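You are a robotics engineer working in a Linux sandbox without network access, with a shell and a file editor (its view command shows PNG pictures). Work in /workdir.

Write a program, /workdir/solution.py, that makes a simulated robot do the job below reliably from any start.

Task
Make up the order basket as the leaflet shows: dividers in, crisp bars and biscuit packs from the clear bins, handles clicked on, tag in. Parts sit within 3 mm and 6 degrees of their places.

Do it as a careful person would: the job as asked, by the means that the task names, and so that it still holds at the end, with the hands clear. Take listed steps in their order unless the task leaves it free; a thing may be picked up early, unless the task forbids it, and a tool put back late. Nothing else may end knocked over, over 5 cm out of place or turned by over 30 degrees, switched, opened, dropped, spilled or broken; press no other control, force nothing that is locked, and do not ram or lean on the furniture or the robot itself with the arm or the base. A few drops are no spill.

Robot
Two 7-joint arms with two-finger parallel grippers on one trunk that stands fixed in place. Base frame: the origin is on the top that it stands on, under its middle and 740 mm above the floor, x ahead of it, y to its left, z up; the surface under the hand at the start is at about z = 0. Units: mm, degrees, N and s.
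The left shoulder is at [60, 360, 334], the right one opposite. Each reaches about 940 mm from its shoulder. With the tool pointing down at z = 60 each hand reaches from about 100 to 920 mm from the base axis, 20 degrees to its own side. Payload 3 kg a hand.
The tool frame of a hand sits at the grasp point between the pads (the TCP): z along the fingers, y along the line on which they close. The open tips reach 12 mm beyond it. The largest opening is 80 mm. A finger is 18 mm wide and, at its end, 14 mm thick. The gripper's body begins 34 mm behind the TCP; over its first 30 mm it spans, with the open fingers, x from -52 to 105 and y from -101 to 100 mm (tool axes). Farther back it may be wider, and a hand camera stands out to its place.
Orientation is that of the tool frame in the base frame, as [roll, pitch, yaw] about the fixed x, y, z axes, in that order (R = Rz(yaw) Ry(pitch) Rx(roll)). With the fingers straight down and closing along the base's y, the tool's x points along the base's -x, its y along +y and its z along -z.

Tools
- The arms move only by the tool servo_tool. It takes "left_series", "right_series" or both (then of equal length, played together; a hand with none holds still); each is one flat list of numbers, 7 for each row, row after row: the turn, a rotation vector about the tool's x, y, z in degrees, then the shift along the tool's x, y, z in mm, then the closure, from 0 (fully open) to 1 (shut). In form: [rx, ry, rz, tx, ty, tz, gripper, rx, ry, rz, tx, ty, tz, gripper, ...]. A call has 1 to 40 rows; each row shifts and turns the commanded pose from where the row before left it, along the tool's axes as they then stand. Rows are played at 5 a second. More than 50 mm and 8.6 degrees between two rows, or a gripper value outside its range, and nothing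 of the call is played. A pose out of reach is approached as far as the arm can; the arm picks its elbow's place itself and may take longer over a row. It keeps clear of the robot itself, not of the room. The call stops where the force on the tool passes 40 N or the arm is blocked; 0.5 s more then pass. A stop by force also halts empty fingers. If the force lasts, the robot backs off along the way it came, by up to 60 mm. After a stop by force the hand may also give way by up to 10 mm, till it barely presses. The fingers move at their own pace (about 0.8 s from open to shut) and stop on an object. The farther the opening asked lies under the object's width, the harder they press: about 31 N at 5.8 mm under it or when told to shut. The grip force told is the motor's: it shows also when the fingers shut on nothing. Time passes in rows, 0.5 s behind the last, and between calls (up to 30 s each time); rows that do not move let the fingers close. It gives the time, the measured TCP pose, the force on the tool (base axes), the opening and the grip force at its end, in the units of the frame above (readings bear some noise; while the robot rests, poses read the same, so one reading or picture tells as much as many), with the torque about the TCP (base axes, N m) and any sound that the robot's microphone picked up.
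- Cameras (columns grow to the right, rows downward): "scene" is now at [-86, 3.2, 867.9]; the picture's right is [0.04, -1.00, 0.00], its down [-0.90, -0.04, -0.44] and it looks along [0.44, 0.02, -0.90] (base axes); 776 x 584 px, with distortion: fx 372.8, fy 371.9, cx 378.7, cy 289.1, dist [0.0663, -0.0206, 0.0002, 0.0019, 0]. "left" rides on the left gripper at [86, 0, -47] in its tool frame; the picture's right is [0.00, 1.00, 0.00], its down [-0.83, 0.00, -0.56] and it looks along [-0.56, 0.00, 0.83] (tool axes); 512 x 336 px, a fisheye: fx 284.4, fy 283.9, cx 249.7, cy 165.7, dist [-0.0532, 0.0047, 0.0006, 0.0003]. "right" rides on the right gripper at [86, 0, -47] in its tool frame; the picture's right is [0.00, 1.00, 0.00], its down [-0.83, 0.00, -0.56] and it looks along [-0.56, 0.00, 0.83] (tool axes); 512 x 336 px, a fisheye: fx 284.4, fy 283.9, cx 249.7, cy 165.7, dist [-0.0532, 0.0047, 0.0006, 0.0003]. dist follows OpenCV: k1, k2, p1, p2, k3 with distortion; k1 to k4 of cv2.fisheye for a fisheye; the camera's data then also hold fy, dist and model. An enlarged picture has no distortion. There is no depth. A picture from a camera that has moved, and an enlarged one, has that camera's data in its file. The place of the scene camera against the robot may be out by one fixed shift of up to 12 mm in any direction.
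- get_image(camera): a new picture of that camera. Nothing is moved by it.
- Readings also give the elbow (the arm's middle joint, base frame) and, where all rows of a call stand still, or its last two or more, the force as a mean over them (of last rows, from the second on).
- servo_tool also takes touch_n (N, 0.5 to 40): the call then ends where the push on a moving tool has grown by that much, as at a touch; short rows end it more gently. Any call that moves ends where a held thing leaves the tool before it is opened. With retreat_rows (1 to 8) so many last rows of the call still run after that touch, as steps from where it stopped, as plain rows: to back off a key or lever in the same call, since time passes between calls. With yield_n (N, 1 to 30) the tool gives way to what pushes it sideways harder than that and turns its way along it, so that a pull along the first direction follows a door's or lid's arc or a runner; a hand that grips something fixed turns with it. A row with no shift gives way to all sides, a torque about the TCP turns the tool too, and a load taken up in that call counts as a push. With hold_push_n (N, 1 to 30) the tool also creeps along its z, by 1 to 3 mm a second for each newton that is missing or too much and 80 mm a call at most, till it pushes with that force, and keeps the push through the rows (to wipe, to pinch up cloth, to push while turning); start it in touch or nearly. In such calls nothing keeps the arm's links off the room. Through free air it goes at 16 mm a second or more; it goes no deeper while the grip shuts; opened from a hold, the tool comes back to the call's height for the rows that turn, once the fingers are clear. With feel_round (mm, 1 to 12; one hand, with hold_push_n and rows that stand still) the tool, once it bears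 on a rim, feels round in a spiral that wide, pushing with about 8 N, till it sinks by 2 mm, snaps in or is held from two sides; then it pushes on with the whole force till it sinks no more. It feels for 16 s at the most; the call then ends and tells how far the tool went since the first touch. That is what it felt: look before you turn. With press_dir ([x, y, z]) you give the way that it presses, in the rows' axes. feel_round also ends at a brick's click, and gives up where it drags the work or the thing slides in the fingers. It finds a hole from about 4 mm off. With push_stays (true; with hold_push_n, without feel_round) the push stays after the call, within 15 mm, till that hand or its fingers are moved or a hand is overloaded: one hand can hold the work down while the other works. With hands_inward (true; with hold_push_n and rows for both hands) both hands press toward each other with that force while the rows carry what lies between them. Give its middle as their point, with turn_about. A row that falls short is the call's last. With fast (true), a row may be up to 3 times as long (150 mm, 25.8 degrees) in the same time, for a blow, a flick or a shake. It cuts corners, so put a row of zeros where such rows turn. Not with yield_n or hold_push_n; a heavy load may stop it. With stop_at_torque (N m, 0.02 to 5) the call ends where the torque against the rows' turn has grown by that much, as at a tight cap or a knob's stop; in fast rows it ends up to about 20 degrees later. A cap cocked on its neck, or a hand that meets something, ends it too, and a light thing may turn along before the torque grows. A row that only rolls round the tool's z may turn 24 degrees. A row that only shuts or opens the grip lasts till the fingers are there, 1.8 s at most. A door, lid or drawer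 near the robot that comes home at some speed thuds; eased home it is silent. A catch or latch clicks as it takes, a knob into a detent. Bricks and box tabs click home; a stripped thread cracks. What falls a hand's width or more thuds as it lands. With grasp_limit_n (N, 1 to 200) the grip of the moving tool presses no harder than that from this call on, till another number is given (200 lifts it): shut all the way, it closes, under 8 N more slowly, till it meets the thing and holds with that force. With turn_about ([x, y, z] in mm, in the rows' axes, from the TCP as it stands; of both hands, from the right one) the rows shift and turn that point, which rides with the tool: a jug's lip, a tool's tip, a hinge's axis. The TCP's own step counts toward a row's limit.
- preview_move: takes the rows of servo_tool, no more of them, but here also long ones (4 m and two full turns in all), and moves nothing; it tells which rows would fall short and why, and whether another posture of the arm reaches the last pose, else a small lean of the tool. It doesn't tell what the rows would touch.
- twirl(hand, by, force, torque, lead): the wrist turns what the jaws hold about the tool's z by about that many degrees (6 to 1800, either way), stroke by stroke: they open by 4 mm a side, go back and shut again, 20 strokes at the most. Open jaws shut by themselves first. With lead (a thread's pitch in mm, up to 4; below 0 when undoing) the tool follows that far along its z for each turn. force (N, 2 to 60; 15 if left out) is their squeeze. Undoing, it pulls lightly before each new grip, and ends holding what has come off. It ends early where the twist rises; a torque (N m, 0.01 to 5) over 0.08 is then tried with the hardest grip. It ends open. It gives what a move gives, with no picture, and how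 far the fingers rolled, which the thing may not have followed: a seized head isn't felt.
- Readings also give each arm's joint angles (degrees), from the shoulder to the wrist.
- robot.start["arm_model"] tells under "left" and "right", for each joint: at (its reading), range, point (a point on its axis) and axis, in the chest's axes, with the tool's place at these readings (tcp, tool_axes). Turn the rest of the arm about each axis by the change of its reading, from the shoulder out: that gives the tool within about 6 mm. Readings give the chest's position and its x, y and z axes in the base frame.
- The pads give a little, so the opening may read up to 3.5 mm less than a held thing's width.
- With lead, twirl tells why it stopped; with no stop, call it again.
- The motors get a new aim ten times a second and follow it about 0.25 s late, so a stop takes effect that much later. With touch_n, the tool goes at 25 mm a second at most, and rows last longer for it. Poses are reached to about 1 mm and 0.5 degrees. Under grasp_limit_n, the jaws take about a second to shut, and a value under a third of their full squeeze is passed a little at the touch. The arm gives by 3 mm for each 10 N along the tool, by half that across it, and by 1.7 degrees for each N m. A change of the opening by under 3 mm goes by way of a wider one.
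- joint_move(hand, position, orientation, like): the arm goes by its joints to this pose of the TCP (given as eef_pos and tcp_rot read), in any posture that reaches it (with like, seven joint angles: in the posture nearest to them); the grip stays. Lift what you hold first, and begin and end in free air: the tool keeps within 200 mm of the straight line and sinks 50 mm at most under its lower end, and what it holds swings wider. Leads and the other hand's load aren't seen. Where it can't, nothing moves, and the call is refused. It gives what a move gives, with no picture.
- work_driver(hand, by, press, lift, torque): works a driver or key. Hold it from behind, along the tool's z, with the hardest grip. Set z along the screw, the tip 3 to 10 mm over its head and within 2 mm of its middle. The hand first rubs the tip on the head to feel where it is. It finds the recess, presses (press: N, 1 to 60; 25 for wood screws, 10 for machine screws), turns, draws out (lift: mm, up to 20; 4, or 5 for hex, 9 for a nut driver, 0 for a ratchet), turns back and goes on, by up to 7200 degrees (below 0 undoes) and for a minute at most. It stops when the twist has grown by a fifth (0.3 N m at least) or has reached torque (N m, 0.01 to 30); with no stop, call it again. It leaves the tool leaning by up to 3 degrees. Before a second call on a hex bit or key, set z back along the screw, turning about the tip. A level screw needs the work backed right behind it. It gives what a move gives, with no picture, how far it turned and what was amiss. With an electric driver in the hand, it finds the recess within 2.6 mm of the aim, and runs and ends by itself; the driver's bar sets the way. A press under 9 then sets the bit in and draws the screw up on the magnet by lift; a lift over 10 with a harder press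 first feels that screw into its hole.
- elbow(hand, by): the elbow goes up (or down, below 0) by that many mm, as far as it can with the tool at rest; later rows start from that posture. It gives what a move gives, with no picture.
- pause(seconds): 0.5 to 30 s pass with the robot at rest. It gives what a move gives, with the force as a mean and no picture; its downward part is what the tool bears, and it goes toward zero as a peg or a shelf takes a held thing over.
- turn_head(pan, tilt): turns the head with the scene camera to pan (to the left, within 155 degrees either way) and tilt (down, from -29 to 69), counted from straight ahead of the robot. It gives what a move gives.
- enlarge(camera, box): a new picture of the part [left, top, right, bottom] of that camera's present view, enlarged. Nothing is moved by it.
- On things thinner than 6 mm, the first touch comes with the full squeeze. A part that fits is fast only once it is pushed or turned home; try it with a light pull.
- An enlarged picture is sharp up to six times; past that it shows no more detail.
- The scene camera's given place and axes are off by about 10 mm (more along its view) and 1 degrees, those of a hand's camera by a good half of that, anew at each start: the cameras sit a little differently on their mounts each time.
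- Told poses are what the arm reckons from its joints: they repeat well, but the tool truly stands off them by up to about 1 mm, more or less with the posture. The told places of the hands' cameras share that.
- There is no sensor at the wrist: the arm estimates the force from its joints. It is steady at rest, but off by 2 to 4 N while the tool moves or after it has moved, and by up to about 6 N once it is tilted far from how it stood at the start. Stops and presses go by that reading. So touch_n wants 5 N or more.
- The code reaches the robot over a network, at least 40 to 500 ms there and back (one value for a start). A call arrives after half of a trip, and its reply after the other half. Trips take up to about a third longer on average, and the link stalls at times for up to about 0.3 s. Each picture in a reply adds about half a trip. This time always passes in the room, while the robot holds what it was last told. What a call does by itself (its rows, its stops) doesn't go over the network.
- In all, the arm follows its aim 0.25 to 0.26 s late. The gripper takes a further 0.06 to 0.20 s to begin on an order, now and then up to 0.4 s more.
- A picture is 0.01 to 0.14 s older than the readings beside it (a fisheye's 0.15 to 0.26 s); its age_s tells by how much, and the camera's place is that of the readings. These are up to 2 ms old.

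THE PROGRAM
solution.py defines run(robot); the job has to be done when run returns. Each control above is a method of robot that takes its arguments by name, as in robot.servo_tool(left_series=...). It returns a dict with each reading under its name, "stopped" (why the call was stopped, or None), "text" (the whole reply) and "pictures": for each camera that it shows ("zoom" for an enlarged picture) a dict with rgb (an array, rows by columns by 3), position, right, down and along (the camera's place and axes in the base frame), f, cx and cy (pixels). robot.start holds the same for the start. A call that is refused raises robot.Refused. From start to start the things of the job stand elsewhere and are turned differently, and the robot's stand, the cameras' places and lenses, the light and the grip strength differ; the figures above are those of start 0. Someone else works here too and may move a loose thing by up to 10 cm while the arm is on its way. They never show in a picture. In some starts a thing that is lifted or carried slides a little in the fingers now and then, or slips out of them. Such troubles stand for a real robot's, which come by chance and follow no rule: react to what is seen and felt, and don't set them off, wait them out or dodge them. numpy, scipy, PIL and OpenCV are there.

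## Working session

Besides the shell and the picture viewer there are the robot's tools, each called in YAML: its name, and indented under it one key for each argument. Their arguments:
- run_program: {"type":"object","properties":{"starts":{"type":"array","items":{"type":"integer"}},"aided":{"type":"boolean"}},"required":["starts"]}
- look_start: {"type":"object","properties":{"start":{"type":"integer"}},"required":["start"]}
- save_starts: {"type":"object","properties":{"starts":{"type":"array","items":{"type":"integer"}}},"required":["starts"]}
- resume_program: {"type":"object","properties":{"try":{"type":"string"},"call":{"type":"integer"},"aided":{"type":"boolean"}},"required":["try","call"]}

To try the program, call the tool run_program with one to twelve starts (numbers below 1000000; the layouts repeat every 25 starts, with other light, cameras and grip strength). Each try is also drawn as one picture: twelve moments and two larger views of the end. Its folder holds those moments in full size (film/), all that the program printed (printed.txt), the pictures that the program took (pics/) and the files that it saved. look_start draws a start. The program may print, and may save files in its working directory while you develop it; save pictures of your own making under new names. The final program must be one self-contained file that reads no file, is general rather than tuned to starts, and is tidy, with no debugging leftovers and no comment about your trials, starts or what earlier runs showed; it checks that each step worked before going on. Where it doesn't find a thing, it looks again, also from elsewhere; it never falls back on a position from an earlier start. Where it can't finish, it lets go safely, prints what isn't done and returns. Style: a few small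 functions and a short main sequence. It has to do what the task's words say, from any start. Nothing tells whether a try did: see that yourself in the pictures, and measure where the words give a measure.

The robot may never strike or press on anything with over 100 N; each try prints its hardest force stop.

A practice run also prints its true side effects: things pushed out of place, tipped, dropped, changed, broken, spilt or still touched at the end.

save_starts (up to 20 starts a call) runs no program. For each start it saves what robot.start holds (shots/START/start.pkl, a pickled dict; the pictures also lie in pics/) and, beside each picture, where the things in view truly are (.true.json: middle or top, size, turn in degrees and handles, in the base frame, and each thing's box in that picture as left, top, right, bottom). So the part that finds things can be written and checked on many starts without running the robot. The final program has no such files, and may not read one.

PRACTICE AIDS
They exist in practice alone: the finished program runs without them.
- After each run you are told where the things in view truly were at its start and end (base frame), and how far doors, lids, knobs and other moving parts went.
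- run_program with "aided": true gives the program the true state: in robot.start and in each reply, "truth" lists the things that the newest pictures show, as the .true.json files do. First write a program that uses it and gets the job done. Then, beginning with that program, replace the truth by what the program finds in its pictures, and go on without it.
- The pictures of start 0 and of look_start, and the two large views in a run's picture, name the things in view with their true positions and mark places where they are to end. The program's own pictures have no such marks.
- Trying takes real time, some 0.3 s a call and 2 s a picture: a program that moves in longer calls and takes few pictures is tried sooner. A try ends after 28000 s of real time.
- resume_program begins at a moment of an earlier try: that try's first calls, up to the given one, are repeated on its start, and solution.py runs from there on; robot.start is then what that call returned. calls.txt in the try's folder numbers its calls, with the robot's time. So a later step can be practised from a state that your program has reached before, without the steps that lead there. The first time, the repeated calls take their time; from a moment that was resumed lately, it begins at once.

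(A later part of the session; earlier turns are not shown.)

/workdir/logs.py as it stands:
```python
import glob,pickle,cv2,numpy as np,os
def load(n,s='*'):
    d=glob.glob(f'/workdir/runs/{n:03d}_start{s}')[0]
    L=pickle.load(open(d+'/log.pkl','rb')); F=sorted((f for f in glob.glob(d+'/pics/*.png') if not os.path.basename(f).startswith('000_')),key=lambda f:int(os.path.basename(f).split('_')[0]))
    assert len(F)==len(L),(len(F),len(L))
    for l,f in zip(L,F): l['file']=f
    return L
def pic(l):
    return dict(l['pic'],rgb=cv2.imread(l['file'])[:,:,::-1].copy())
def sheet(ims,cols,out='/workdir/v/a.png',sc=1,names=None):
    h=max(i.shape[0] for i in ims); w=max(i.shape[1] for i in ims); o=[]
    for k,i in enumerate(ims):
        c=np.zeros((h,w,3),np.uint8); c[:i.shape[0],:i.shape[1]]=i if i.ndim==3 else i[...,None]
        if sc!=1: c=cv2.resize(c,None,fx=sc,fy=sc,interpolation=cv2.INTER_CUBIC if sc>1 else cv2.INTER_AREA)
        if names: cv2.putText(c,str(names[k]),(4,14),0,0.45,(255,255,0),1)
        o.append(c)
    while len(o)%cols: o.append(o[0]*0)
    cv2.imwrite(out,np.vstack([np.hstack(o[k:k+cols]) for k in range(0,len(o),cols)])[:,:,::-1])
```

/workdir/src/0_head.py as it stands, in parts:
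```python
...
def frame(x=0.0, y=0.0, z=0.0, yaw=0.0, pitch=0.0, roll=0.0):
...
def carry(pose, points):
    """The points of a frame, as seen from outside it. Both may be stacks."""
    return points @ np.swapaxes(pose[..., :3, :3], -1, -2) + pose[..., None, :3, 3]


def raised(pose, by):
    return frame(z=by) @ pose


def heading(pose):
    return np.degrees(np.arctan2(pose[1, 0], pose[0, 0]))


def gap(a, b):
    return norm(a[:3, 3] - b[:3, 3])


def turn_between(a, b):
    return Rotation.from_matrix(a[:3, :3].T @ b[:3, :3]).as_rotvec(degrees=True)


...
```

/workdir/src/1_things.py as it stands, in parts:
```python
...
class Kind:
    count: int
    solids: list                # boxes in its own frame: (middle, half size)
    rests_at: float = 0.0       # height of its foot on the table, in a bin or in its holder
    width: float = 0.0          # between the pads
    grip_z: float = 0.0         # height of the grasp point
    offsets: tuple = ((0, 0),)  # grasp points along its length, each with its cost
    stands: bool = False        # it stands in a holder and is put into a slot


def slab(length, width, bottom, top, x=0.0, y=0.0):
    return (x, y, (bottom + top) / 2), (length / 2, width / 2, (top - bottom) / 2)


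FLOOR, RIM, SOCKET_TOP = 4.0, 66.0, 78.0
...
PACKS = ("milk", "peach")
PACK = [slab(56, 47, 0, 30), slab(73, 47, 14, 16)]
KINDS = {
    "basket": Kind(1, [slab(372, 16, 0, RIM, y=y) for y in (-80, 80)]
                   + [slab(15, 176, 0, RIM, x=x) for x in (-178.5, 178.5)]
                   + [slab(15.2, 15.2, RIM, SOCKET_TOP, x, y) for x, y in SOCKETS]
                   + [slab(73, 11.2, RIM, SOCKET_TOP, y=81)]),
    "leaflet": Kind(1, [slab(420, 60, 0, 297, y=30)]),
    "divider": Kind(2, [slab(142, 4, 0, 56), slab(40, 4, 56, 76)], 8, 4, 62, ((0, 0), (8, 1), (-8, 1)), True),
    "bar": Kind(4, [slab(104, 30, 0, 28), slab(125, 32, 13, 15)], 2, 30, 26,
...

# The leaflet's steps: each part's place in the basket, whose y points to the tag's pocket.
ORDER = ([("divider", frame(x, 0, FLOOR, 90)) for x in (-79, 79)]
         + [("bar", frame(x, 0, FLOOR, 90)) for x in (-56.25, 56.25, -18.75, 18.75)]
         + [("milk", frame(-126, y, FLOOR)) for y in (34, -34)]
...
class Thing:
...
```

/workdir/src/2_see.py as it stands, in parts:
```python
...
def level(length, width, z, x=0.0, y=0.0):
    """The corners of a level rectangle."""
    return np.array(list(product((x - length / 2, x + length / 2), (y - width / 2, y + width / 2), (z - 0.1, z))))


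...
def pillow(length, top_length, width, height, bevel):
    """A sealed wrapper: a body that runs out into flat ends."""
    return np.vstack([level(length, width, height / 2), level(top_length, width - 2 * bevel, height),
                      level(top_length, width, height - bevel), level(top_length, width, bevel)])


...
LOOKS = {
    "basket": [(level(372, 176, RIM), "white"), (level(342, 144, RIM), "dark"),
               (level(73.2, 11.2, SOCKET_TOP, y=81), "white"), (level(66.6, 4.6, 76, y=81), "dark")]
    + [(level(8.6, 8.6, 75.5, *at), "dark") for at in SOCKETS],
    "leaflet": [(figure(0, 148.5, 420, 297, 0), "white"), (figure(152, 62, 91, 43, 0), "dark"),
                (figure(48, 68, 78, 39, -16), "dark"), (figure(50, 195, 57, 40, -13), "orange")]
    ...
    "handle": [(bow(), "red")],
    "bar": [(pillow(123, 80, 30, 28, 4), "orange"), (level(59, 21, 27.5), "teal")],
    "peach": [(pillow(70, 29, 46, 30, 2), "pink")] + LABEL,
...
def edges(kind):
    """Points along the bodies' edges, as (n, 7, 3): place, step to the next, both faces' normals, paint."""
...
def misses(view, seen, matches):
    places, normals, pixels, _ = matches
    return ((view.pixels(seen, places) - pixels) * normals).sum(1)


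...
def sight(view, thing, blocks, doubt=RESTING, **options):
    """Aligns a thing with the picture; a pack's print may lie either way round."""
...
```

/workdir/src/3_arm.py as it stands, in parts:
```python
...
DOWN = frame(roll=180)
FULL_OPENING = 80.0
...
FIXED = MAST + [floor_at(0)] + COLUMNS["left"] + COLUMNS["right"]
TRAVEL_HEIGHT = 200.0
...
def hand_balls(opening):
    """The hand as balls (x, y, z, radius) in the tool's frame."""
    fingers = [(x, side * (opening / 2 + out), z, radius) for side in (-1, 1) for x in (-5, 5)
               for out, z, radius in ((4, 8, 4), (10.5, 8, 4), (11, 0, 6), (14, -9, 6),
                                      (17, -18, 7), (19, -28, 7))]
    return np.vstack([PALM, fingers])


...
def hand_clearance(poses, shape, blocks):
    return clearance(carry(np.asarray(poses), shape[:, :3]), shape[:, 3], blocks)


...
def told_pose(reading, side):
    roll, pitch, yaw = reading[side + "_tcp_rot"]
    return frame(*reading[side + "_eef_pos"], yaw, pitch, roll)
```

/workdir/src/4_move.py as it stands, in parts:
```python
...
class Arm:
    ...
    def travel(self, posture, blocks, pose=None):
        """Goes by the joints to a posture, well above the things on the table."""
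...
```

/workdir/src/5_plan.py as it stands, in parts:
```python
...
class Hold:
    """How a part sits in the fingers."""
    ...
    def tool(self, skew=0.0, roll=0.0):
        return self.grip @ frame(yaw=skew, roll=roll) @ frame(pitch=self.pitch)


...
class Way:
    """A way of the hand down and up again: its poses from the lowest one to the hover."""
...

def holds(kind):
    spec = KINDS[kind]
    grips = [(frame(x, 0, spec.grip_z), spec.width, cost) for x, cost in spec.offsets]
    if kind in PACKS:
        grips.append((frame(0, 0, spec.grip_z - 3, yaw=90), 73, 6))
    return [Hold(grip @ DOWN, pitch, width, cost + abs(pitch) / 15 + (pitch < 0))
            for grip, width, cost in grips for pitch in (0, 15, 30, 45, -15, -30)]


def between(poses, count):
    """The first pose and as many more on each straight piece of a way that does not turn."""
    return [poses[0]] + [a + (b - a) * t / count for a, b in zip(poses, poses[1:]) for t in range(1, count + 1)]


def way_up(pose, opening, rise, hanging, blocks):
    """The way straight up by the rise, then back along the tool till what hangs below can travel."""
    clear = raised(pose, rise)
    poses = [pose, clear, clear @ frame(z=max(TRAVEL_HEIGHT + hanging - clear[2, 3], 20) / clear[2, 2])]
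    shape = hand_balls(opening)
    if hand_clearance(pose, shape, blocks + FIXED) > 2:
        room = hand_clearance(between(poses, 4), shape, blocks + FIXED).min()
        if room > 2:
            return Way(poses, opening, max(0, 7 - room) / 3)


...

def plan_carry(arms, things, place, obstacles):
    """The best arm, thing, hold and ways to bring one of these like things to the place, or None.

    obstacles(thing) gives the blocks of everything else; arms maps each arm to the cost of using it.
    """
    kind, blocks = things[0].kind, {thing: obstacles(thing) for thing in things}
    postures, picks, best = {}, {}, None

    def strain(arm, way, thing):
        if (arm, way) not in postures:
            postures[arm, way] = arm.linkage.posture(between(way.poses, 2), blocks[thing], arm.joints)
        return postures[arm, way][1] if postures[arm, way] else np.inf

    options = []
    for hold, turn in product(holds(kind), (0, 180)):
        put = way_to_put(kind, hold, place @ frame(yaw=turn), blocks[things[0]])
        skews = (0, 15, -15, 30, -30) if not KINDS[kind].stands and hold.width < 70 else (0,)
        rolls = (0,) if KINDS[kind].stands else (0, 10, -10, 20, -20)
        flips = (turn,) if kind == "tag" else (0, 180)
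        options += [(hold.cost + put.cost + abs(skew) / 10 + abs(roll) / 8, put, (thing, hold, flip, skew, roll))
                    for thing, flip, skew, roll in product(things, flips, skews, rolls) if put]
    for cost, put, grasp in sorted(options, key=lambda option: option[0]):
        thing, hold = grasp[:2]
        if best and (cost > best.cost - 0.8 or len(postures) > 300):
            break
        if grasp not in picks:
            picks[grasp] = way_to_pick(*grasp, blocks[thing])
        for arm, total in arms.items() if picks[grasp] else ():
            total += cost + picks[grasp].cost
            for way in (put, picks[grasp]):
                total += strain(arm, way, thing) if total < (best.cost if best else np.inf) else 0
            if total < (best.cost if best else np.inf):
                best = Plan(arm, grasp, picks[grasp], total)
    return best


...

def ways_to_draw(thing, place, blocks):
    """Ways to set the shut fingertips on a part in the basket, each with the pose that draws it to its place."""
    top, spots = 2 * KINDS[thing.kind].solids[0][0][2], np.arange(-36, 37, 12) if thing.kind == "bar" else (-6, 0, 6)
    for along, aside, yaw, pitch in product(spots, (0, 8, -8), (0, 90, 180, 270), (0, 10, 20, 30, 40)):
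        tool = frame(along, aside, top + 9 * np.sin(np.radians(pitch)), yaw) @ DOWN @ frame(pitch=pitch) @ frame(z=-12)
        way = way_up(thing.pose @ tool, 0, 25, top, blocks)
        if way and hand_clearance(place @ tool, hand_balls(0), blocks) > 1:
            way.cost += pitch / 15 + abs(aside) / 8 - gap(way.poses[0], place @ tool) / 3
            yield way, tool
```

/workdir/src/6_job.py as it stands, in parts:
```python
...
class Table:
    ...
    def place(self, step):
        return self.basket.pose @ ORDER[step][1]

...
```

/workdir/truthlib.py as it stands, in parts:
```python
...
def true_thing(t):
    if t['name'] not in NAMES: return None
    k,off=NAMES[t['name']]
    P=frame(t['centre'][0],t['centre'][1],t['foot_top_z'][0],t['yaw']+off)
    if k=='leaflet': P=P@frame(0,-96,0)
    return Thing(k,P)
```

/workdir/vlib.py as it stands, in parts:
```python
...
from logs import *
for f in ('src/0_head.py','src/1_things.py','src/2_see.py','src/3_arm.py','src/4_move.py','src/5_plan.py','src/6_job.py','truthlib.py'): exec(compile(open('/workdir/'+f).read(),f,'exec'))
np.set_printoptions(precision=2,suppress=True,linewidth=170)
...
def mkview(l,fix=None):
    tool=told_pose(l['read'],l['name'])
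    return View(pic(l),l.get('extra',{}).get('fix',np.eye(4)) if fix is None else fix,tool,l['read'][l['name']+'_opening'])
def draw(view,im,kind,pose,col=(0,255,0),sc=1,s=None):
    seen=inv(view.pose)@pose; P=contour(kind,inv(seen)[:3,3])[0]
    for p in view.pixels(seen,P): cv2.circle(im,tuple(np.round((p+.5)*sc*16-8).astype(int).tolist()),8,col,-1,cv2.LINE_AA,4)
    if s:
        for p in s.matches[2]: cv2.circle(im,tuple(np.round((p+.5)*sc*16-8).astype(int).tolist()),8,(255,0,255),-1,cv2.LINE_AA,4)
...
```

```bash
cd /workdir && cat plan_test.py t18.py; cat > t19.py <<'EOF'
from vlib import *
import glob
for d in sorted(glob.glob('runs/01[5-7]_start*')):
    n,s=int(d[5:8]),d.split('start')[1]
    try: L=load(n,s)
    except Exception as e: print(d,e); continue
    for l in L:
        h=l['extra'].get('held')
        if h and h[0] in('bar','milk','peach') and 'line_up' in l['tag']:
            v=mkview(l); k=h[0]; T=[(true_thing(t),t) for t in l['truth'] if true_thing(t) and true_thing(t).kind==k]
            P=v.tool@h[1]; c=lambda P:carry(P,np.array([[0,0,14+(k!='bar')]]))[0]
            th,t=min(T,key=lambda a:norm(a[1]['centre']-c(P))); tool=told_pose(l['read'],l['name'])
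            o=[]
            for doubt in ((4,.3,1,.2,1,.2),(4,1,1.5,2,3,2)):
                r=sight(v,Thing(k,P),[],doubt); Q=tool@inv(v.tool)@r.pose
                o.append('%s y%.1f p%.1f r%.1f s%.2f'%(Q[:3,:3].T@(c(Q)-t['centre']),(heading(Q)-heading(th.pose)+90)%180-90,np.degrees(-Q[2,0]),np.degrees(Q[2,1]),r.support))
            print(n,s,l['n'],k,'x%.0f'%(h[1][0,3]),'t',t['tilt'],*o)
EOF
python3 t19.py
```

```text
from vlib import *
import json
def alltruth(s):
    th=[]
    for ss in (s,s+25):
      for c in ['scene','left','right']:
        try: d=json.load(open(f'shots/{ss}/pics/000_{c}.true.json'))
        except: continue
        for t in d['things']:
            if not any(o['name']==t['name'] and norm(np.subtract(o['centre'],t['centre']))<15 for o in th): th.append(t)
    return th
class R: pass
if __name__=='__main__':
  for s in map(int,sys.argv[1:]):
    r=R(); r.start=pickle.load(open(f'shots/{s}/start.pkl','rb')); W=[x for x in map(true_thing,alltruth(s)) if x]
    arms=[Arm(r,h) for h in('right','left')]
    for a in arms: a.joints=PARKED
    T=Table(); T.basket=[t for t in W if t.kind=='basket'][0]; B=T.basket.pose
    T.leaflet=min([t for t in W if t.kind=='leaflet']+[Thing('leaflet',frame(560,B[1,3]+150,0,-90))],key=lambda t:abs(t.pose[1,3]-B[1,3]))
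    if abs(T.leaflet.pose[1,3]-B[1,3]-150)<1: T.leaflet.pose=frame(530 if s==15 else 575,B[1,3],0,-90)
    T.loose=[t for t in W if t.kind in PARTS]
    arms=[a for a in arms if norm(B[:2,3]-a.linkage.points[0,:2])<700]
    print('==',s,[a.side for a in arms]); T0=time.time()
    for step,(kind,place) in enumerate(ORDER):
        t0=time.time(); todo=T.candidates(kind)
        if not todo: T.placed[step]=Thing(kind,T.place(step)); continue
        p=plan_carry({a:0 for a in arms},todo,T.place(step),T.obstacles)
        if not p: print(kind,'NO PLAN',[t.pose[:2,3].tolist() for t in todo],'%.1fs'%(time.time()-t0)); th=todo[0]
        else:
            th,h=p.grasp[:2]
            if p.cost-(0 if KINDS[kind].stands else 4)>3.5 or len(sys.argv)==2: print(kind,th.pose[:2,3],p.arm.side[0],'cost %.1f pick %.1f'%(p.cost,p.way.cost),'hold',h.grip[0,3],h.pitch,h.width,p.grasp[2:],'%.1fs'%(time.time()-t0))
        T.loose.remove(th); T.placed[step]=Thing(kind,T.place(step))
from vlib import *
import json,types
# can every placed bar and pack be drawn?
for s in (0,2,3,11,13,15,16,17,18,19,21,23):
    st=pickle.load(open(f'shots/{s}/start.pkl','rb')); T={}
    for f in glob.glob(f'shots/{s}/pics/*.true.json'):
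        for t in json.load(open(f))['things']: T[t['name'],tuple(t['centre'])]=t
    th=[t for t in map(true_thing,T.values()) if t]
    tb=Table(); tb.basket=[t for t in th if t.kind=='basket'][0]; tb.leaflet=next((t for t in th if t.kind=='leaflet'),None); tb.loose=[t for t in th if t.kind in('handle','tag')]
    arms=[Arm(types.SimpleNamespace(start=st),sd) for sd in('right','left')]; arms=[a for a in arms if norm(tb.basket.pose[:2,3]-a.linkage.points[0,:2])<700]
    o=[]; t0=time.time()
    for k in range(10):
        tb.placed[k]=Thing(ORDER[k][0],tb.place(k))
        if k<2: continue
        th_=Thing(ORDER[k][0],tb.place(k)@frame(4,1,0,2)); bl=tb.obstacles(tb.placed[k])
        try:
            a,w,tool=best_way({a:0 for a in arms},ways_to_draw(th_,tb.place(k),bl),bl); o.append('%s%.0f'%(a.side[0],np.degrees(np.arccos(-tool[2,2]))))
        except Trouble: o.append('---')
    print(s,tb.basket.pose[:2,3],len(arms),*o,'%.0fs'%(time.time()-t0))
16 2 107 bar x-33 t 0 [ 0.74  0.54 -1.37] y-0.4 p1.1 r-0.2 s0.86 [ 0.24  0.49 -1.75] y-0.3 p2.2 r-0.6 s0.86
16 2 109 bar x-34 t 1 [-1.04  0.2  -2.47] y0.2 p0.2 r-0.0 s0.79 [-1.32  0.25 -2.46] y0.3 p0.5 r-0.2 s0.79
16 3 116 bar x25 t 0 [ 2.14  1.92 -1.44] y-0.1 p-0.9 r-0.4 s0.92 [ 2.15  1.85 -1.45] y-0.1 p-1.0 r-1.2 s0.93
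16 3 118 bar x24 t 1 [ 2.39  2.05 -1.91] y-0.1 p-0.1 r-0.0 s0.94 [ 2.4   2.03 -1.93] y-0.2 p-0.2 r-0.2 s0.93
16 7 115 bar x33 t 0 [ 0.23 -0.05 -1.03] y0.2 p0.6 r0.1 s0.88 [ 0.22 -0.02 -1.02] y0.2 p0.7 r0.2 s0.88
16 7 117 bar x34 t 1 [ 0.76  0.53 -1.73] y-0.1 p-0.1 r0.3 s0.84 [ 0.78  0.58 -1.76] y-0.1 p-0.2 r0.8 s0.85
16 7 149 bar x33 t 0 [ 3.19  2.21 -2.26] y-0.1 p-0.6 r-0.3 s0.88 [ 3.32  2.03 -2.26] y-0.1 p-0.9 r-2.0 s0.88
16 7 151 bar x31 t 1 [ 2.43  1.7  -1.18] y0.0 p0.2 r-0.2 s0.87 [ 2.5   1.56 -1.22] y0.0 p0.0 r-1.4 s0.88
16 7 178 bar x0 t 0 [ 1.51  1.79 -2.29] y0.0 p-0.7 r-0.3 s0.80 [ 1.62  1.81 -1.92] y0.6 p-1.3 r-1.5 s0.85
16 7 180 bar x-0 t 0 [ 3.92  2.6  -1.93] y0.7 p-0.1 r-0.2 s0.84 [ 4.02  2.42 -1.93] y0.9 p-0.3 r-1.5 s0.84
16 7 223 bar x0 t 1 [-1.24 -2.58 -2.03] y0.3 p1.5 r0.4 s0.84 [-1.43 -2.53 -1.9 ] y0.6 p2.3 r2.1 s0.85
16 7 225 bar x1 t 2 [-0.82 -2.58 -1.72] y-0.1 p-0.8 r-0.1 s0.91 [-0.83 -2.69 -1.73] y0.1 p-0.9 r-0.9 s0.90
16 9 109 bar x-33 t 0 [-0.25 -0.89 -2.87] y-0.6 p0.9 r-0.1 s0.83 [-0.48 -0.92 -3.27] y-0.6 p1.6 r-0.1 s0.81
16 9 111 bar x-33 t 1 [-0.45 -1.04 -3.12] y-0.3 p0.4 r0.2 s0.84 [-0.67 -1.05 -3.09] y-0.3 p0.7 r0.2 s0.83
16 9 144 bar x33 t 0 [ 0.1   0.24 -2.85] y-0.3 p-1.2 r-0.0 s0.85 [ 0.17  0.29 -2.89] y-0.3 p-1.4 r0.4 s0.85
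16 9 146 bar x33 t 1 [-0.03 -0.24 -2.08] y0.1 p-0.1 r-0.1 s0.83 [-0.04 -0.21 -2.07] y0.0 p-0.1 r0.2 s0.84
16 9 185 bar x0 t 0 [ 1.41  0.69 -1.56] y-0.5 p-0.4 r-0.0 s0.84 [ 1.46  0.73 -1.67] y-0.7 p-0.6 r0.1 s0.83
16 9 187 bar x1 t 1 [ 0.22  0.34 -1.06] y-0.1 p0.2 r-0.3 s0.84 [ 0.28  0.37 -1.1 ] y-0.2 p0.2 r-0.3 s0.84
17 2 107 bar x-33 t 0 [-0.96  0.23 -2.33] y-0.1 p0.7 r-0.3 s0.87 [-1.02  0.17 -2.72] y-0.1 p1.1 r-0.6 s0.86
17 2 109 bar x-34 t 1 [-0.82 -0.85 -2.25] y-0.2 p0.2 r-0.0 s0.79 [-1.08 -0.87 -2.3 ] y-0.3 p0.5 r-0.1 s0.78
17 2 127 bar x33 t 8 [ 0.35 -1.91 -2.  ] y-0.4 p0.3 r0.1 s0.90 [ 0.91 -1.3  -1.58] y-0.5 p-0.9 r5.2 s0.87
17 2 129 bar x33 t 8 [ 1.26 -1.88 -1.84] y-0.3 p-0.5 r0.1 s0.91 [ 1.53 -1.38 -1.33] y-0.2 p-1.4 r4.4 s0.87
17 3 103 bar x25 t 0 [-0.49 -0.26 -0.71] y0.1 p1.1 r0.2 s0.92 [-0.54 -0.24 -0.79] y-0.1 p1.4 r0.3 s0.93
17 3 105 bar x25 t 1 [-0.16  0.57 -1.11] y-0.6 p0.4 r-0.1 s0.93 [-0.18  0.6  -1.13] y-0.7 p0.5 r0.0 s0.95
17 7 119 bar x33 t 0 [ 0.08  1.51 -0.59] y1.2 p0.2 r0.1 s0.89 [ 0.08  1.56 -0.62] y1.1 p0.1 r0.4 s0.89
17 7 121 bar x33 t 0 [-0.22 -0.3  -1.12] y0.1 p0.2 r0.1 s0.84 [-0.23 -0.22 -1.15] y0.0 p0.2 r0.7 s0.83
17 9 176 bar x-33 t 0 [-0.32 -0.72 -2.31] y-0.4 p-0.1 r-0.3 s0.84 [-0.16 -0.78 -2.3 ] y-0.5 p-0.3 r-0.7 s0.85
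17 9 178 bar x-32 t 0 [ 0.48  0.12 -2.05] y-0.4 p-0.2 r-0.2 s0.82 [ 0.56  0.11 -2.09] y-0.5 p-0.3 r-0.4 s0.82
17 9 217 bar x-33 t 0 [ 1.58 -0.13 -1.16] y0.4 p1.1 r-0.0 s0.85 [ 1.33 -0.22 -1.56] y0.3 p1.8 r-0.5 s0.84
17 9 219 bar x-35 t 1 [ 2.33  0.06 -2.29] y-0.5 p-0.2 r0.2 s0.82 [ 1.6  -0.05 -2.48] y-0.5 p0.6 r-0.7 s0.80
17 9 254 bar x0 t 0 [-2.64 -0.46 -1.46] y0.0 p-0.4 r0.2 s0.84 [-2.36 -0.49 -1.43] y-0.1 p-0.8 r0.0 s0.84
17 9 256 bar x-0 t 1 [-3.25 -0.13 -1.86] y0.2 p-0.0 r-0.2 s0.83 [-3.11 -0.07 -1.86] y0.3 p-0.2 r0.2 s0.82
17 9 284 bar x-0 t 0 [ 0.23 -0.54 -1.14] y0.3 p1.3 r-0.2 s0.91 [ 0.31 -0.49 -1.27] y0.1 p1.5 r0.1 s0.90
17 9 286 bar x0 t 1 [ 0.31  0.13 -1.91] y0.2 p0.1 r-0.1 s0.88 [ 0.31  0.04 -1.96] y0.2 p0.1 r-0.7 s0.87
17 9 317 milk x0 t 0 [-0.91 -0.61  0.27] y0.4 p-0.6 r0.2 s0.94 [-0.76 -0.59  0.17] y0.3 p-0.9 r0.5 s0.94
17 9 319 milk x-1 t 0 [-0.72  0.04 -0.63] y0.3 p-0.2 r-0.2 s0.90 [-0.67  0.01 -0.68] y-0.2 p-0.3 r-0.1 s0.90
```

```bash
cd /workdir && rm -f v/a.png && cat > t20.py <<'EOF'
from vlib import *
ims=[]
for n,s,c in ((17,9,178),(17,9,256),(17,3,105),(17,9,319)):
    l=[l for l in load(n,s) if l['n']==c][0]; k,h=l['extra']['held']; v=mkview(l)
    r=sight(v,Thing(k,v.tool@h),[],(4,.3,1,.2,1,.2)); im=cv2.resize(pic(l)['rgb'],None,fx=2,fy=2,interpolation=cv2.INTER_CUBIC)
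    draw(v,im,k,r.pose,sc=2,s=r); ims.append(im[:,250:780])
sheet(ims,4)
EOF
python3 t20.py
```

```text
(no output)
```

View /workdir/v/a.png

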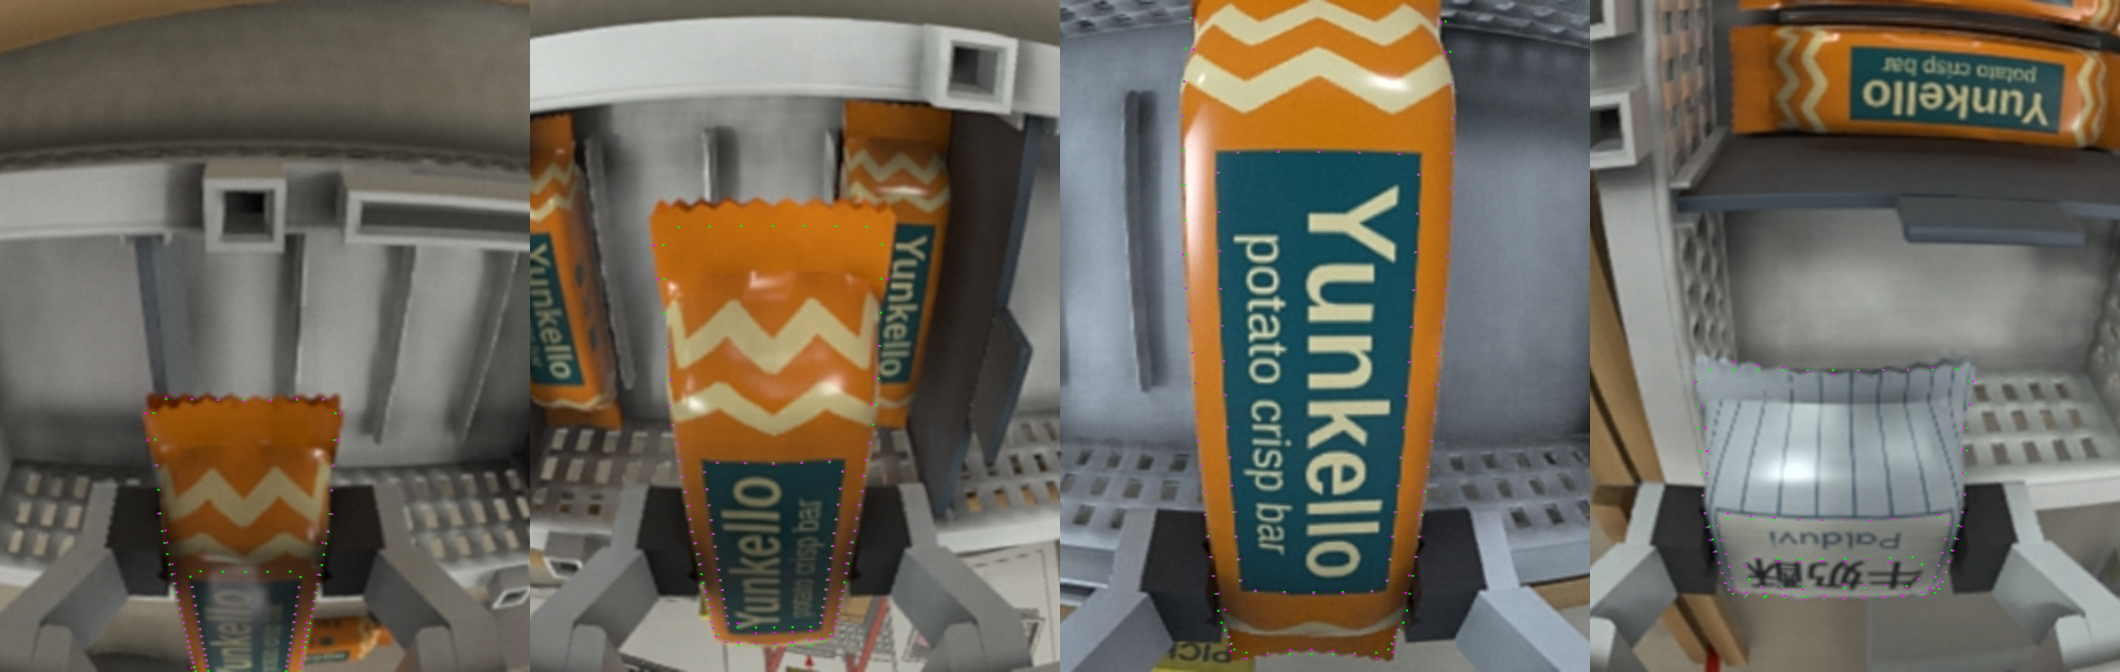

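```bash
cd /workdir && cat > t21.py <<'EOF'
from vlib import *
from scipy.optimize import least_squares
D=[]
for s in (2,3,7,9):
    for l in load(17,s):
        h=l['extra'].get('held')
        if h and h[0]=='bar' and 'line_up' in l['tag']:
            v=mkview(l); T=[(true_thing(t),t) for t in l['truth'] if t['name']=='crisp bar']; P=v.tool@h[1]
            th,t=min(T,key=lambda a:norm(a[1]['centre']-P[:3,3]-[0,0,14]))
            if t['tilt']<3: D.append((v,P,t,told_pose(l['read'],l['name'])@inv(v.tool)))
def ev(p):
    LOOKS['bar']=[(pillow(p[0],p[1],p[2],28,p[3]),'orange'),(level(p[4],p[5],p[6]),'teal')]; edges.cache_clear(); E=[]
    for v,P,t,c in D:
        r=sight(v,Thing('bar',P),[],(4,.5,2,.5,2,.5)); Q=c@r.pose
        m=misses(v,inv(v.pose)@r.pose,r.matches)
        E.append([*(Q[:3,:3].T@(carry(Q,np.array([[0,0,14]]))[0]-t['centre'])),np.degrees(Q[2,0]),r.support,np.mean(np.minimum(np.abs(m),2))])
    E=np.array(E); return E
def cost(p):
    E=ev(p); return (E[:,0]**2).mean()*.5+(E[:,2]**2).mean()*.3+(E[:,3]**2).mean()*.3+E[:,5].mean()*8-E[:,4].mean()*6
p=np.array([123,80,30,4,59,21,27.5]); best=cost(p); print(best,np.sqrt((ev(p)**2).mean(0)))
for sc in (1,1,.5,.5,.25):
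    for i,st in enumerate((1,4,.6,1,1,.6,.6)):
        for sg in (1,-1):
            while True:
                q=p.copy(); q[i]+=sg*st*sc; c=cost(q)
                if c<best-1e-3: p,best=q,c
                else: break
    print(p,best,np.sqrt((ev(p)**2).mean(0)),ev(p).mean(0))
EOF
time python3 t21.py
```

```text
1.8190381049270057 [1.37 0.58 1.81 0.78 0.86 0.62]
[124.   84.   29.4   4.   59.   21.   26.9] 0.5646029955600609 [0.93 0.57 1.13 1.01 0.83 0.57] [-0.09 -0.06 -0.93 -0.42  0.83  0.55]
[125.   84.   29.4   4.   60.   21.   26.9] 0.30365327796626396 [0.84 0.57 1.13 1.   0.83 0.55] [ 0.09 -0.06 -0.96 -0.25  0.83  0.53]
[125.5  84.   29.4   4.5  60.   20.7  26.9] 0.03558807601356495 [0.83 0.57 0.68 0.79 0.84 0.58] [ 0.11 -0.06 -0.34 -0.11  0.84  0.55]
[125.5  84.   29.1   4.5  60.   20.7  26.6] -0.13021718297062534 [0.84 0.56 0.57 0.86 0.84 0.55] [ 0.1  -0.06  0.09 -0.03  0.84  0.53]
[125.75  84.    29.1    4.5   60.    20.7   26.75] -0.20816210277410985 [0.81 0.57 0.55 0.82 0.84 0.54] [ 0.12 -0.06  0.02 -0.    0.84  0.53]
real	0m13.758s
user	0m13.777s
sys	0m0.128s
```

```bash
cd /workdir && python3 - <<'EOF'
import re
def sub(f,a,b):
    s=open(f).read(); assert a in s,(f,a); open(f,'w').write(s.replace(a,b,1))
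f='src/1_things.py'
sub(f,'''    grip_z: float = 0.0         # height of the grasp point
    offsets: tuple = ((0, 0),)  # grasp points along its length, each with its cost
''','''    grips: tuple = ()           # grasp points: place along its length, height and cost
''')
sub(f,'''PACK = [slab(56, 47, 0, 30), slab(73, 47, 14, 16)]
''','''PACK = Kind(2, [slab(52, 47, 0, 30), slab(73, 47, 14, 16)], 2, 47, ((0, 30, 0), (0, 34, 0.8), (0, 37, 2.2)))
BAR_FOOT = 41.0                 # half the length of a bar's flat underside
BAR_GRIPS = ([(x, z, cost) for x in (-42, 42) for z, cost in ((28, 0), (31, 1))]
             + [(x, z, cost) for x in (-20, 0, 20) for z, cost in ((28, 0), (32, 0.8), (35, 2.2))])
''')
s=open(f).read(); a=s.index('    "divider": Kind'); b=s.index('}\n\n# The leaflet')
s=s[:a]+'''    "divider": Kind(2, [slab(142, 4, 0, 56), slab(40, 4, 56, 76)], 8, 4, ((0, 62, 0), (8, 62, 1), (-8, 62, 1)), True),
    "bar": Kind(4, [slab(100, 30, 0, 28), slab(125, 30, 13, 15)], 2, 30, BAR_GRIPS),
    "milk": PACK,
    "peach": PACK,
    "handle": Kind(2, [slab(172, 10, 80, 90)] + [slab(10, 10, 0, 80, x) for x in (-81, 81)],
                   8, 10, ((16, 87, 0), (0, 87, 2)), True),
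    "tag": Kind(1, [slab(66, 4, 0, 52)], 8, 4, ((6, 47, 0), (0, 47, 0.5), (12, 47, 0.5)), True),
'''+s[b:]
open(f,'w').write(s)
sub('src/2_see.py','pillow(123, 80, 30, 28, 4), "orange"), (level(59, 21, 27.5)','pillow(125, 84, 29.2, 28, 4.5), "orange"), (level(60, 20.7, 26.8)')
f='src/5_plan.py'
s=open(f).read(); a=s.index('def holds(kind)'); b=s.index('def between')
s=s[:a]+'''def holds(kind):
    grips = [(frame(x, 0, z), KINDS[kind].width, cost) for x, z, cost in KINDS[kind].grips]
    if kind in PACKS:
        grips.append((frame(z=23, yaw=90), 73, 2.5))
    return [Hold(grip @ DOWN, pitch, width, cost + abs(pitch) / 15 + (pitch < 0))
            for grip, width, cost in grips for pitch in (0, 15, 30, 45, -15, -30)]


'''+s[b:]
a=s.index('def way_up'); b=s.index('def plan_carry')
s=s[:a]+'''def way_up(pose, opening, rise, hanging, blocks, margin=2.0):
    """The way straight up by the rise, then back along the tool till what hangs below can travel."""
    clear = raised(pose, rise)
    poses = [pose, clear, clear @ frame(z=max(TRAVEL_HEIGHT + hanging - clear[2, 3], 20) / clear[2, 2])]
    shape = hand_balls(opening)
    if hand_clearance(pose, shape, blocks + FIXED) > margin:
        room = hand_clearance(between(poses, 4), shape, blocks + FIXED).min()
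        if room > margin:
            return Way(poses, opening, max(0, 7 - room) / 3)


def way_to_pick(thing, hold, flip, skew, roll, blocks):
    across = np.radians(abs(skew))
    opening = round(min(FULL_OPENING, hold.width / np.cos(across) + 18 * np.tan(across) + 10 + abs(roll) / 3))
    return way_up(thing.pose @ frame(yaw=flip) @ hold.tool(skew, roll), opening, 35, hold.grip[2, 3], blocks)


def way_to_put(kind, tool, width, place, blocks):
    """The way to bring a part as deep into its place as there is room for the tool, given in its frame.

    Plates and handles go all the way in. The fingers do not fit beside a bar, so it is stood on the
    edge of its far end and sinks from there; a pack is let go just above its place.
    """
    opening, near = min(FULL_OPENING, width + 8), np.copysign(1, tool[0, 3])
    stages = [(tilt, 0) for tilt in range(0, 37 if kind == "bar" else 1, 2)]
    stages += [] if KINDS[kind].stands else [(stages[-1][0], fall) for fall in range(2, 70, 2)]
    lows = [raised(place, fall) @ frame(-near * BAR_FOOT, pitch=-near * tilt) @ frame(near * BAR_FOOT) @ tool
            for tilt, fall in stages]
    for index in np.flatnonzero(hand_clearance(lows, hand_balls(opening), blocks) > 2)[:12]:
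        (tilt, fall), low = stages[index], lows[index]
        foot = place[2, 3] + fall
        way = way_up(low, opening, max(15, SOCKET_TOP + 15 - foot), low[2, 3] - foot, blocks)
        if way:
            way.cost = tilt / 20 + fall / (2 if kind == "bar" else 12) + way.cost * KINDS[kind].stands
            return way


'''+s[b:]
open(f,'w').write(s)
sub(f,'def plan_carry(arms, things, place, obstacles):','def plan_carry(arms, things, place, obstacles, shunned):')
sub(f,'''cost of using it.
''','''cost of using it;
    shunned are poses of the tool at which picks have failed.
''')
sub(f,'way_to_put(kind, hold, place @','way_to_put(kind, hold.tool(), hold.width, place @')
sub(f,'abs(skew) / 10 + abs(roll) / 8','abs(skew) / 8 + abs(roll) / 4')
sub(f,'''            total += cost + picks[grasp].cost
''','''            low = picks[grasp].poses[0]
            total += cost + picks[grasp].cost + 3 * sum(alike(low, pose) for pose in shunned)
''')
sub(f,'''def plan_carry''','''def alike(a, b):
    return gap(a, b) < 15 and norm(turn_between(a, b)) < 12


def plan_carry''')
s=open(f).read(); a=s.index('def ways_to_draw')
s=s[:a]+'''def ways_to_draw(thing, place, blocks):
    """Ways to set the shut fingertips on a part in the basket, each with the pose that draws it to its place."""
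    top, spots = 2 * KINDS[thing.kind].solids[0][0][2], np.arange(-36, 37, 12) if thing.kind == "bar" else (-6, 0, 6)
    leans = [(pitch, 0) for pitch in (0, 10, 20, 30, 40)] + list(product((0, 20), (-10, 10)))
    for along, aside, yaw, (pitch, roll) in product(spots, (0, 7, -7), (0, 90, 180, 270), leans):
        tips = frame(along, aside, top + np.sin(np.radians([pitch, abs(roll)])) @ [9, 14], yaw)
        tool = tips @ DOWN @ frame(pitch=pitch, roll=roll) @ frame(z=-12)
        way = way_up(thing.pose @ tool, 0, 25, top, blocks, margin=0.5)
        if way and hand_clearance(place @ tool, hand_balls(0), blocks) > 0.5:
            way.cost += pitch / 15 + abs(roll) / 10 + abs(aside) / 7 - gap(way.poses[0], place @ tool) / 3
            yield way, tool
'''
open(f,'w').write(s)
EOF
sed -i 's/T.obstacles)$/T.obstacles,[])/' plan_test.py; sed -i "s/if p.cost-(0 if KINDS\[kind\].stands else 4)>3.5 or/if any(p.grasp[3:]) or h.width>70 or p.cost-(0 if KINDS[kind].stands else 4)>3 or/; s/h.grip\[0,3\],h.pitch/h.grip[[0,2],3],h.pitch/" plan_test.py
python3 plan_test.py 9; (python3 plan_test.py 0 1 2 3 4 5 6 7 8 10 11 12 > o1.txt &  python3 plan_test.py 13 14 15 16 17 18 19 20 21 22 23 24 > o2.txt; wait); cat o1.txt o2.txt | tr -s ' ' | tr '\n' ' ' | sed 's/==/\n==/g' | cut -c1-520
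```

```text
== 9 ['right', 'left']
divider [494. -60.] r cost 0.4 pick 0.0 hold [ 0. 62.] 0 4 (0, 0, 0) 0.2s
divider [ 492. -330.] l cost 2.3 pick 0.0 hold [ 0. 62.] 15 4 (0, 0, 0) 0.8s
bar [326. 243.] r cost 12.4 pick 0.0 hold [-42.  28.] 0 30 (0, 0, 0) 1.5s
bar [317. 129.] r cost 12.3 pick 0.0 hold [-42.  28.] 0 30 (180, 0, 0) 1.4s
bar [  96. -150.] l cost 1.4 pick 0.0 hold [42. 28.] 0 30 (180, 0, 0) 1.5s
bar [312.  72.] r cost 2.8 pick 0.0 hold [-42.  28.] 15 30 (0, 0, 0) 2.6s
milk [ 329. -677.] r cost 4.3 pick 0.0 hold [ 0. 30.] 0 47 (0, 0, 0) 0.3s
milk [ 553. -595.] r cost 7.6 pick 0.0 hold [ 0. 23.] 0 73 (0, 0, 0) 0.4s
peach [ 355. -552.] r cost 6.3 pick 0.0 hold [ 0. 30.] 15 47 (180, 0, 0) 0.8s
peach [ 109. -549.] r cost 9.1 pick 0.0 hold [ 0. 30.] 45 47 (0, 0, 0) 1.6s
handle [511. 132.] l cost 0.4 pick 0.0 hold [16. 87.] 0 10 (0, 0, 0) 0.1s
handle [ 464. -579.] r cost 2.1 pick 0.0 hold [16. 87.] 0 10 (180, 0, 0) 0.3s
tag [ 493. -195.] r cost 0.4 pick 0.0 hold [ 6. 47.] 0 4 (0, 0, 0) 0.2s

== 0 ['right', 'left'] bar [132. 185.] r cost 12.5 pick 0.0 hold [-42. 28.] 0 30 (180, 0, 0) 1.9s bar [336. 382.] r cost 12.6 pick 0.1 hold [-42. 31.] 0 30 (0, 0, 0) 2.4s milk [93. 8.] l cost 11.1 pick 0.1 hold [ 0. 23.] -30 73 (0, 0, 0) 0.6s 
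== 1 ['right', 'left'] bar [395. 625.] l cost 12.3 pick 0.0 hold [-42. 28.] 0 30 (0, 0, 0) 1.2s bar [586. 353.] l cost 12.3 pick 0.0 hold [-42. 28.] 0 30 (0, 0, 0) 1.4s 
== 2 ['right', 'left'] bar [618. 131.] l cost 12.3 pick 0.0 hold [-42. 28.] 0 30 (0, 0, 0) 1.1s bar [269. 167.] r cost 12.5 pick 0.0 hold [-42. 28.] 0 30 (0, 0, 0) 1.7s milk [ 355. -468.] r cost 7.3 pick 1.5 hold [ 0. 34.] 15 47 (180, 0, 0) 0.8s peach [ 95. -542.] r cost 10.1 pick 0.0 hold [ 0. 30.] 45 47 (0, 0, 0) 1.8s 
== 3 ['right'] bar [322. 47.] r cost 12.3 pick 0.0 hold [-42. 28.] 0 30 (0, 0, 0) 1.5s bar [315. -67.] r cost 12.4 pick 0.1 hold [-42. 28.] 0 30 (180, 0, 0) 1.6s bar [ 312. -123.] r cost 4.6 pick 0.0 hold [-20. 28.] 0 30 (0, 0, -10) 2.3s milk [ 146. -750.] r cost 7.7 pick 0.0 hold [ 0. 30.] 45 47 (180, 0, 0) 1.0s peach [ 94. -516.] r cost 8.9 pick 0.0 hold [ 0. 30.] 45 47 (180, 0, 0) 1.5s 
== 4 ['right', 'left'] bar [318. 311.] r cost 12.5 pick 0.0 hold [-42. 28.] 0 30 (0, 0, 0) 2.0s bar [ 90. 122.] r cost 12.5 pick 0.0 hold [-42. 28.] 0 30 (0, 0, 0) 1.6s bar [143. -19.] r cost 4.1 pick 0.4 hold [-20. 28.] 0 30 (180, 15, 0) 2.0s peach [ 227. -469.] r cost 7.5 pick 0.0 hold [ 0. 30.] 45 47 (0, 0, 0) 1.7s 
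== 5 ['right', 'left'] bar [313. 339.] r cost 12.4 pick 0.0 hold [-42. 28.] 0 30 (0, 0, 0) 1.4s bar [125. 124.] r cost 12.6 pick 0.0 hold [-42. 28.] 0 30 (0, 0, 0) 1.7s peach [ 285. -563.] r cost 7.7 pick 0.0 hold [ 0. 30.] 30 47 (0, 0, 0) 1.4s 
== 6 ['right', 'left'] bar [289. 385.] r cost 12.7 pick 0.2 hold [42. 31.] 0 30 (0, 0, 0) 2.0s bar [528. 416.] l cost 12.4 pick 0.0 hold [-42. 28.] 0 30 (180, 0, 0) 1.4s milk [333. 44.] r cost 7.6 pick 0.0 hold [ 0. 23.] 0 73 (0, 0, 0) 0.8s milk [ 319. -179.] r cost 8.8 pick 0.0 hold [ 0. 23.] 15 73 (0, 0, 0) 1.1s peach [ 114. -207.] l cost 9.1 pick 0.0 hold [ 0. 23.] 15 73 (0, 0, 0) 1.0s 
== 7 ['right', 'left'] bar [342. 350.] r cost 13.5 pick 1.0 hold [-42. 31.] 0 30 (180, 0, 0) 3.2s bar [340. 293.] r cost 12.4 pick 0.0 hold [-42. 28.] 0 30 (180, 0, 0) 2.0s 
== 8 ['right', 'left'] bar [386. 308.] l cost 12.3 pick 0.0 hold [-42. 28.] 0 30 (0, 0, 0) 1.9s bar [315. 179.] r cost 12.4 pick 0.0 hold [-42. 28.] 0 30 (0, 0, 0) 2.1s milk [ 263. -478.] r cost 8.2 pick 0.0 hold [ 0. 34.] 15 47 (180, 0, 0) 2.1s peach [ 245. -560.] r cost 9.1 pick 0.0 hold [ 0. 30.] 45 47 (180, 0, 0) 1.6s 
== 10 ['right', 'left'] bar [376. 620.] l cost 12.3 pick 0.0 hold [-42. 28.] 0 30 (180, 0, 0) 1.3s bar [601. 459.] l cost 12.3 pick 0.0 hold [-42. 28.] 0 30 (0, 0, 0) 1.3s 
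== 11 ['right', 'left'] bar [207. 144.] r cost 12.5 pick 0.2 hold [-42. 28.] 0 30 (180, 0, 0) 1.1s bar [220. 89.] r cost 12.4 pick 0.2 hold [-42. 28.] 0 30 (0, 0, 0) 1.2s milk [ 632. -578.] r cost 7.8 pick 0.0 hold [ 0. 30.] 0 47 (180, 15, 0) 0.5s peach [ 189. -581.] r cost 10.2 pick 0.0 hold [ 0. 23.] 30 73 (180, 0, 0) 1.5s 
== 12 ['right', 'left'] bar [325. 352.] r cost 12.4 pick 0.0 hold [-42. 28.] 0 30 (180, 0, 0) 2.0s bar [327. 295.] r cost 12.4 pick 0.0 hold [-42. 28.] 0 30 (0, 0, 0) 1.5s 
== 13 ['right'] divider [ 486. -534.] r cost 3.5 pick 0.0 hold [ 0. 62.] 30 4 (180, 0, 0) 1.0s divider [ 471. -264.] r cost 3.7 pick 0.0 hold [ 0. 62.] 30 4 (0, 0, 0) 0.6s bar [321. -10.] r cost 12.8 pick 0.0 hold [-42. 31.] 0 30 (180, 0, 0) 2.4s bar [320. 47.] r cost 12.8 pick 0.0 hold [42. 31.] 0 30 (180, 0, 0) 1.7s milk [ 538. -751.] r cost 10.6 pick 0.0 hold [ 0. 37.] 15 47 (0, 0, 0) 1.1s peach [ 338. -854.] r cost 8.2 pick 0.0 hold [ 0. 30.] 30 47 (0, 0, 0) 1.2s handle [521. -25.] r cost 3.6 pick 0.0 hold [16.
== 14 ['right', 'left'] bar [397. 161.] r cost 12.3 pick 0.0 hold [-42. 28.] 0 30 (180, 0, 0) 1.2s bar [262. 217.] r cost 12.3 pick 0.0 hold [-42. 28.] 0 30 (0, 0, 0) 1.9s bar [ 182. -140.] l cost 4.2 pick 0.3 hold [-42. 28.] 0 30 (0, 0, -10) 2.4s milk [ 530. -427.] r cost 6.1 pick 0.0 hold [ 0. 30.] 0 47 (0, 15, 0) 0.4s peach [ 177. -485.] r cost 11.1 pick 0.0 hold [ 0. 23.] 45 73 (180, 0, 0) 2.5s 
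== 15 ['right'] divider [ 457. -686.] r cost 3.3 pick 0.0 hold [ 0. 62.] 30 4 (180, 0, 0) 0.5s bar [292. -92.] r cost 12.5 pick 0.0 hold [-42. 28.] 0 30 (180, 0, 0) 1.1s bar [372. -39.] r cost 12.3 pick 0.0 hold [42. 28.] 0 30 (0, 0, 0) 1.7s bar [ 274. -262.] r cost 6.0 pick 0.0 hold [-42. 28.] 15 30 (180, 0, 10) 4.3s milk [ -2. -626.] r cost 8.9 pick 0.0 hold [ 0. 30.] 45 47 (0, 0, 0) 1.3s milk [ 292. -807.] r cost 12.2 pick 0.0 hold [ 0. 23.] 30 73 (180, 0, 0) 0.8s handle [ 504. -889.] r cost 3.3 pick 0.0 hold [1
== 16 ['right'] divider [ 424. -478.] r cost 3.5 pick 0.0 hold [ 0. 62.] 30 4 (0, 0, 0) 0.8s divider [ 471. -213.] r cost 3.6 pick 0.0 hold [ 0. 62.] 30 4 (180, 0, 0) 0.4s bar [350. 152.] r cost 12.6 pick 0.0 hold [42. 31.] 0 30 (0, 0, 0) 1.9s bar [265. 29.] r cost 13.0 pick 0.0 hold [42. 31.] 0 30 (180, 0, 0) 1.6s bar [ 37. -164.] r cost 16.2 pick 0.2 hold [-20. 32.] 0 30 (180, -30, -20) 10.4s milk [ 288. -661.] r cost 7.9 pick 0.0 hold [ 0. 30.] 45 47 (180, 0, 0) 1.1s peach [ 256. -768.] r cost 7.8 pick 0.0 hold 
== 17 ['right'] bar [305. 76.] r cost 12.4 pick 0.0 hold [-42. 28.] 0 30 (180, 0, 0) 1.9s bar [300. 19.] r cost 12.5 pick 0.1 hold [-42. 28.] 0 30 (0, 0, 0) 1.8s milk [ 56. -672.] r cost 7.8 pick 0.0 hold [ 0. 30.] 45 47 (0, 0, 0) 1.3s peach [ 133. -515.] r cost 12.4 pick 0.0 hold [ 0. 30.] 30 47 (180, 0, -10) 2.4s 
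== 18 ['right'] bar [326. 68.] r cost 12.3 pick 0.0 hold [-42. 28.] 0 30 (0, 0, 0) 1.5s bar [596. -81.] r cost 12.3 pick 0.0 hold [-42. 28.] 0 30 (0, 0, 0) 1.5s bar [ 102. -177.] r cost 7.3 pick 0.0 hold [-42. 28.] 15 30 (180, 15, 0) 5.7s peach [ 584. -672.] r cost 8.0 pick 0.0 hold [ 0. 30.] 0 47 (0, 15, 0) 0.7s 
== 19 ['right'] bar [ 600. -169.] r cost 12.1 pick 0.0 hold [-42. 28.] 0 30 (180, 0, 0) 1.1s bar [ 335. -144.] r cost 12.4 pick 0.0 hold [-42. 28.] 0 30 (0, 0, 0) 1.5s bar [ 337. -225.] r cost 4.9 pick 0.0 hold [-20. 28.] 0 30 (180, 0, 10) 3.8s milk [ 117. -589.] r cost 9.0 pick 0.0 hold [ 0. 30.] 45 47 (0, 0, 0) 1.3s 
== 20 ['right', 'left'] bar [315. 279.] r cost 12.4 pick 0.0 hold [-42. 28.] 0 30 (0, 0, 0) 1.5s bar [172. 112.] r cost 12.5 pick 0.0 hold [-42. 28.] 0 30 (0, 0, 0) 1.4s bar [530. 192.] l cost 6.6 pick 0.9 hold [-42. 28.] 15 30 (0, -30, 0) 2.5s peach [ 530. -292.] l cost 8.8 pick 0.0 hold [ 0. 23.] 15 73 (180, 0, 0) 1.3s 
== 21 ['right'] bar [167. -40.] r cost 12.5 pick 0.0 hold [-42. 28.] 0 30 (180, 0, 0) 1.5s bar [181. -96.] r cost 14.7 pick 1.1 hold [-42. 31.] 0 30 (180, 0, 0) 3.4s bar [ 208. -206.] r cost 4.9 pick 0.0 hold [-42. 28.] 30 30 (180, -15, 0) 4.4s milk [ 167. -670.] r cost 10.4 pick 0.0 hold [ 0. 23.] 30 73 (0, 0, 0) 0.9s 
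== 22 ['right', 'left'] bar [372. 642.] l cost 12.3 pick 0.0 hold [-42. 28.] 0 30 (180, 0, 0) 1.3s bar [441. 417.] l cost 14.9 pick 0.6 hold [42. 31.] 0 30 (180, 15, 0) 3.2s 
== 23 ['right'] bar [318. 139.] r cost 12.4 pick 0.0 hold [-42. 28.] 0 30 (0, 0, 0) 1.2s bar [332. 83.] r cost 12.2 pick 0.0 hold [-42. 28.] 0 30 (0, 0, 0) 1.5s bar [ 114. -135.] r cost 6.6 pick 0.0 hold [-42. 28.] 15 30 (180, 0, -10) 6.0s milk [ 93. -527.] r cost 9.2 pick 0.0 hold [ 0. 30.] 45 47 (0, 0, 0) 2.2s peach [ 293. -755.] r cost 9.1 pick 0.0 hold [ 0. 30.] 45 47 (0, 0, 0) 1.1s 
== 24 ['right', 'left'] bar [594. 452.] l cost 12.2 pick 0.0 hold [-42. 28.] 0 30 (0, 0, 0) 1.4s bar [292. 544.] l cost 13.4 pick 0.0 hold [-42. 31.] 0 30 (180, 0, 0) 1.9s milk [ 105. -187.] r cost 9.0 pick 0.0 hold [ 0. 30.] 30 47 (0, 0, 0) 1.7s 
```

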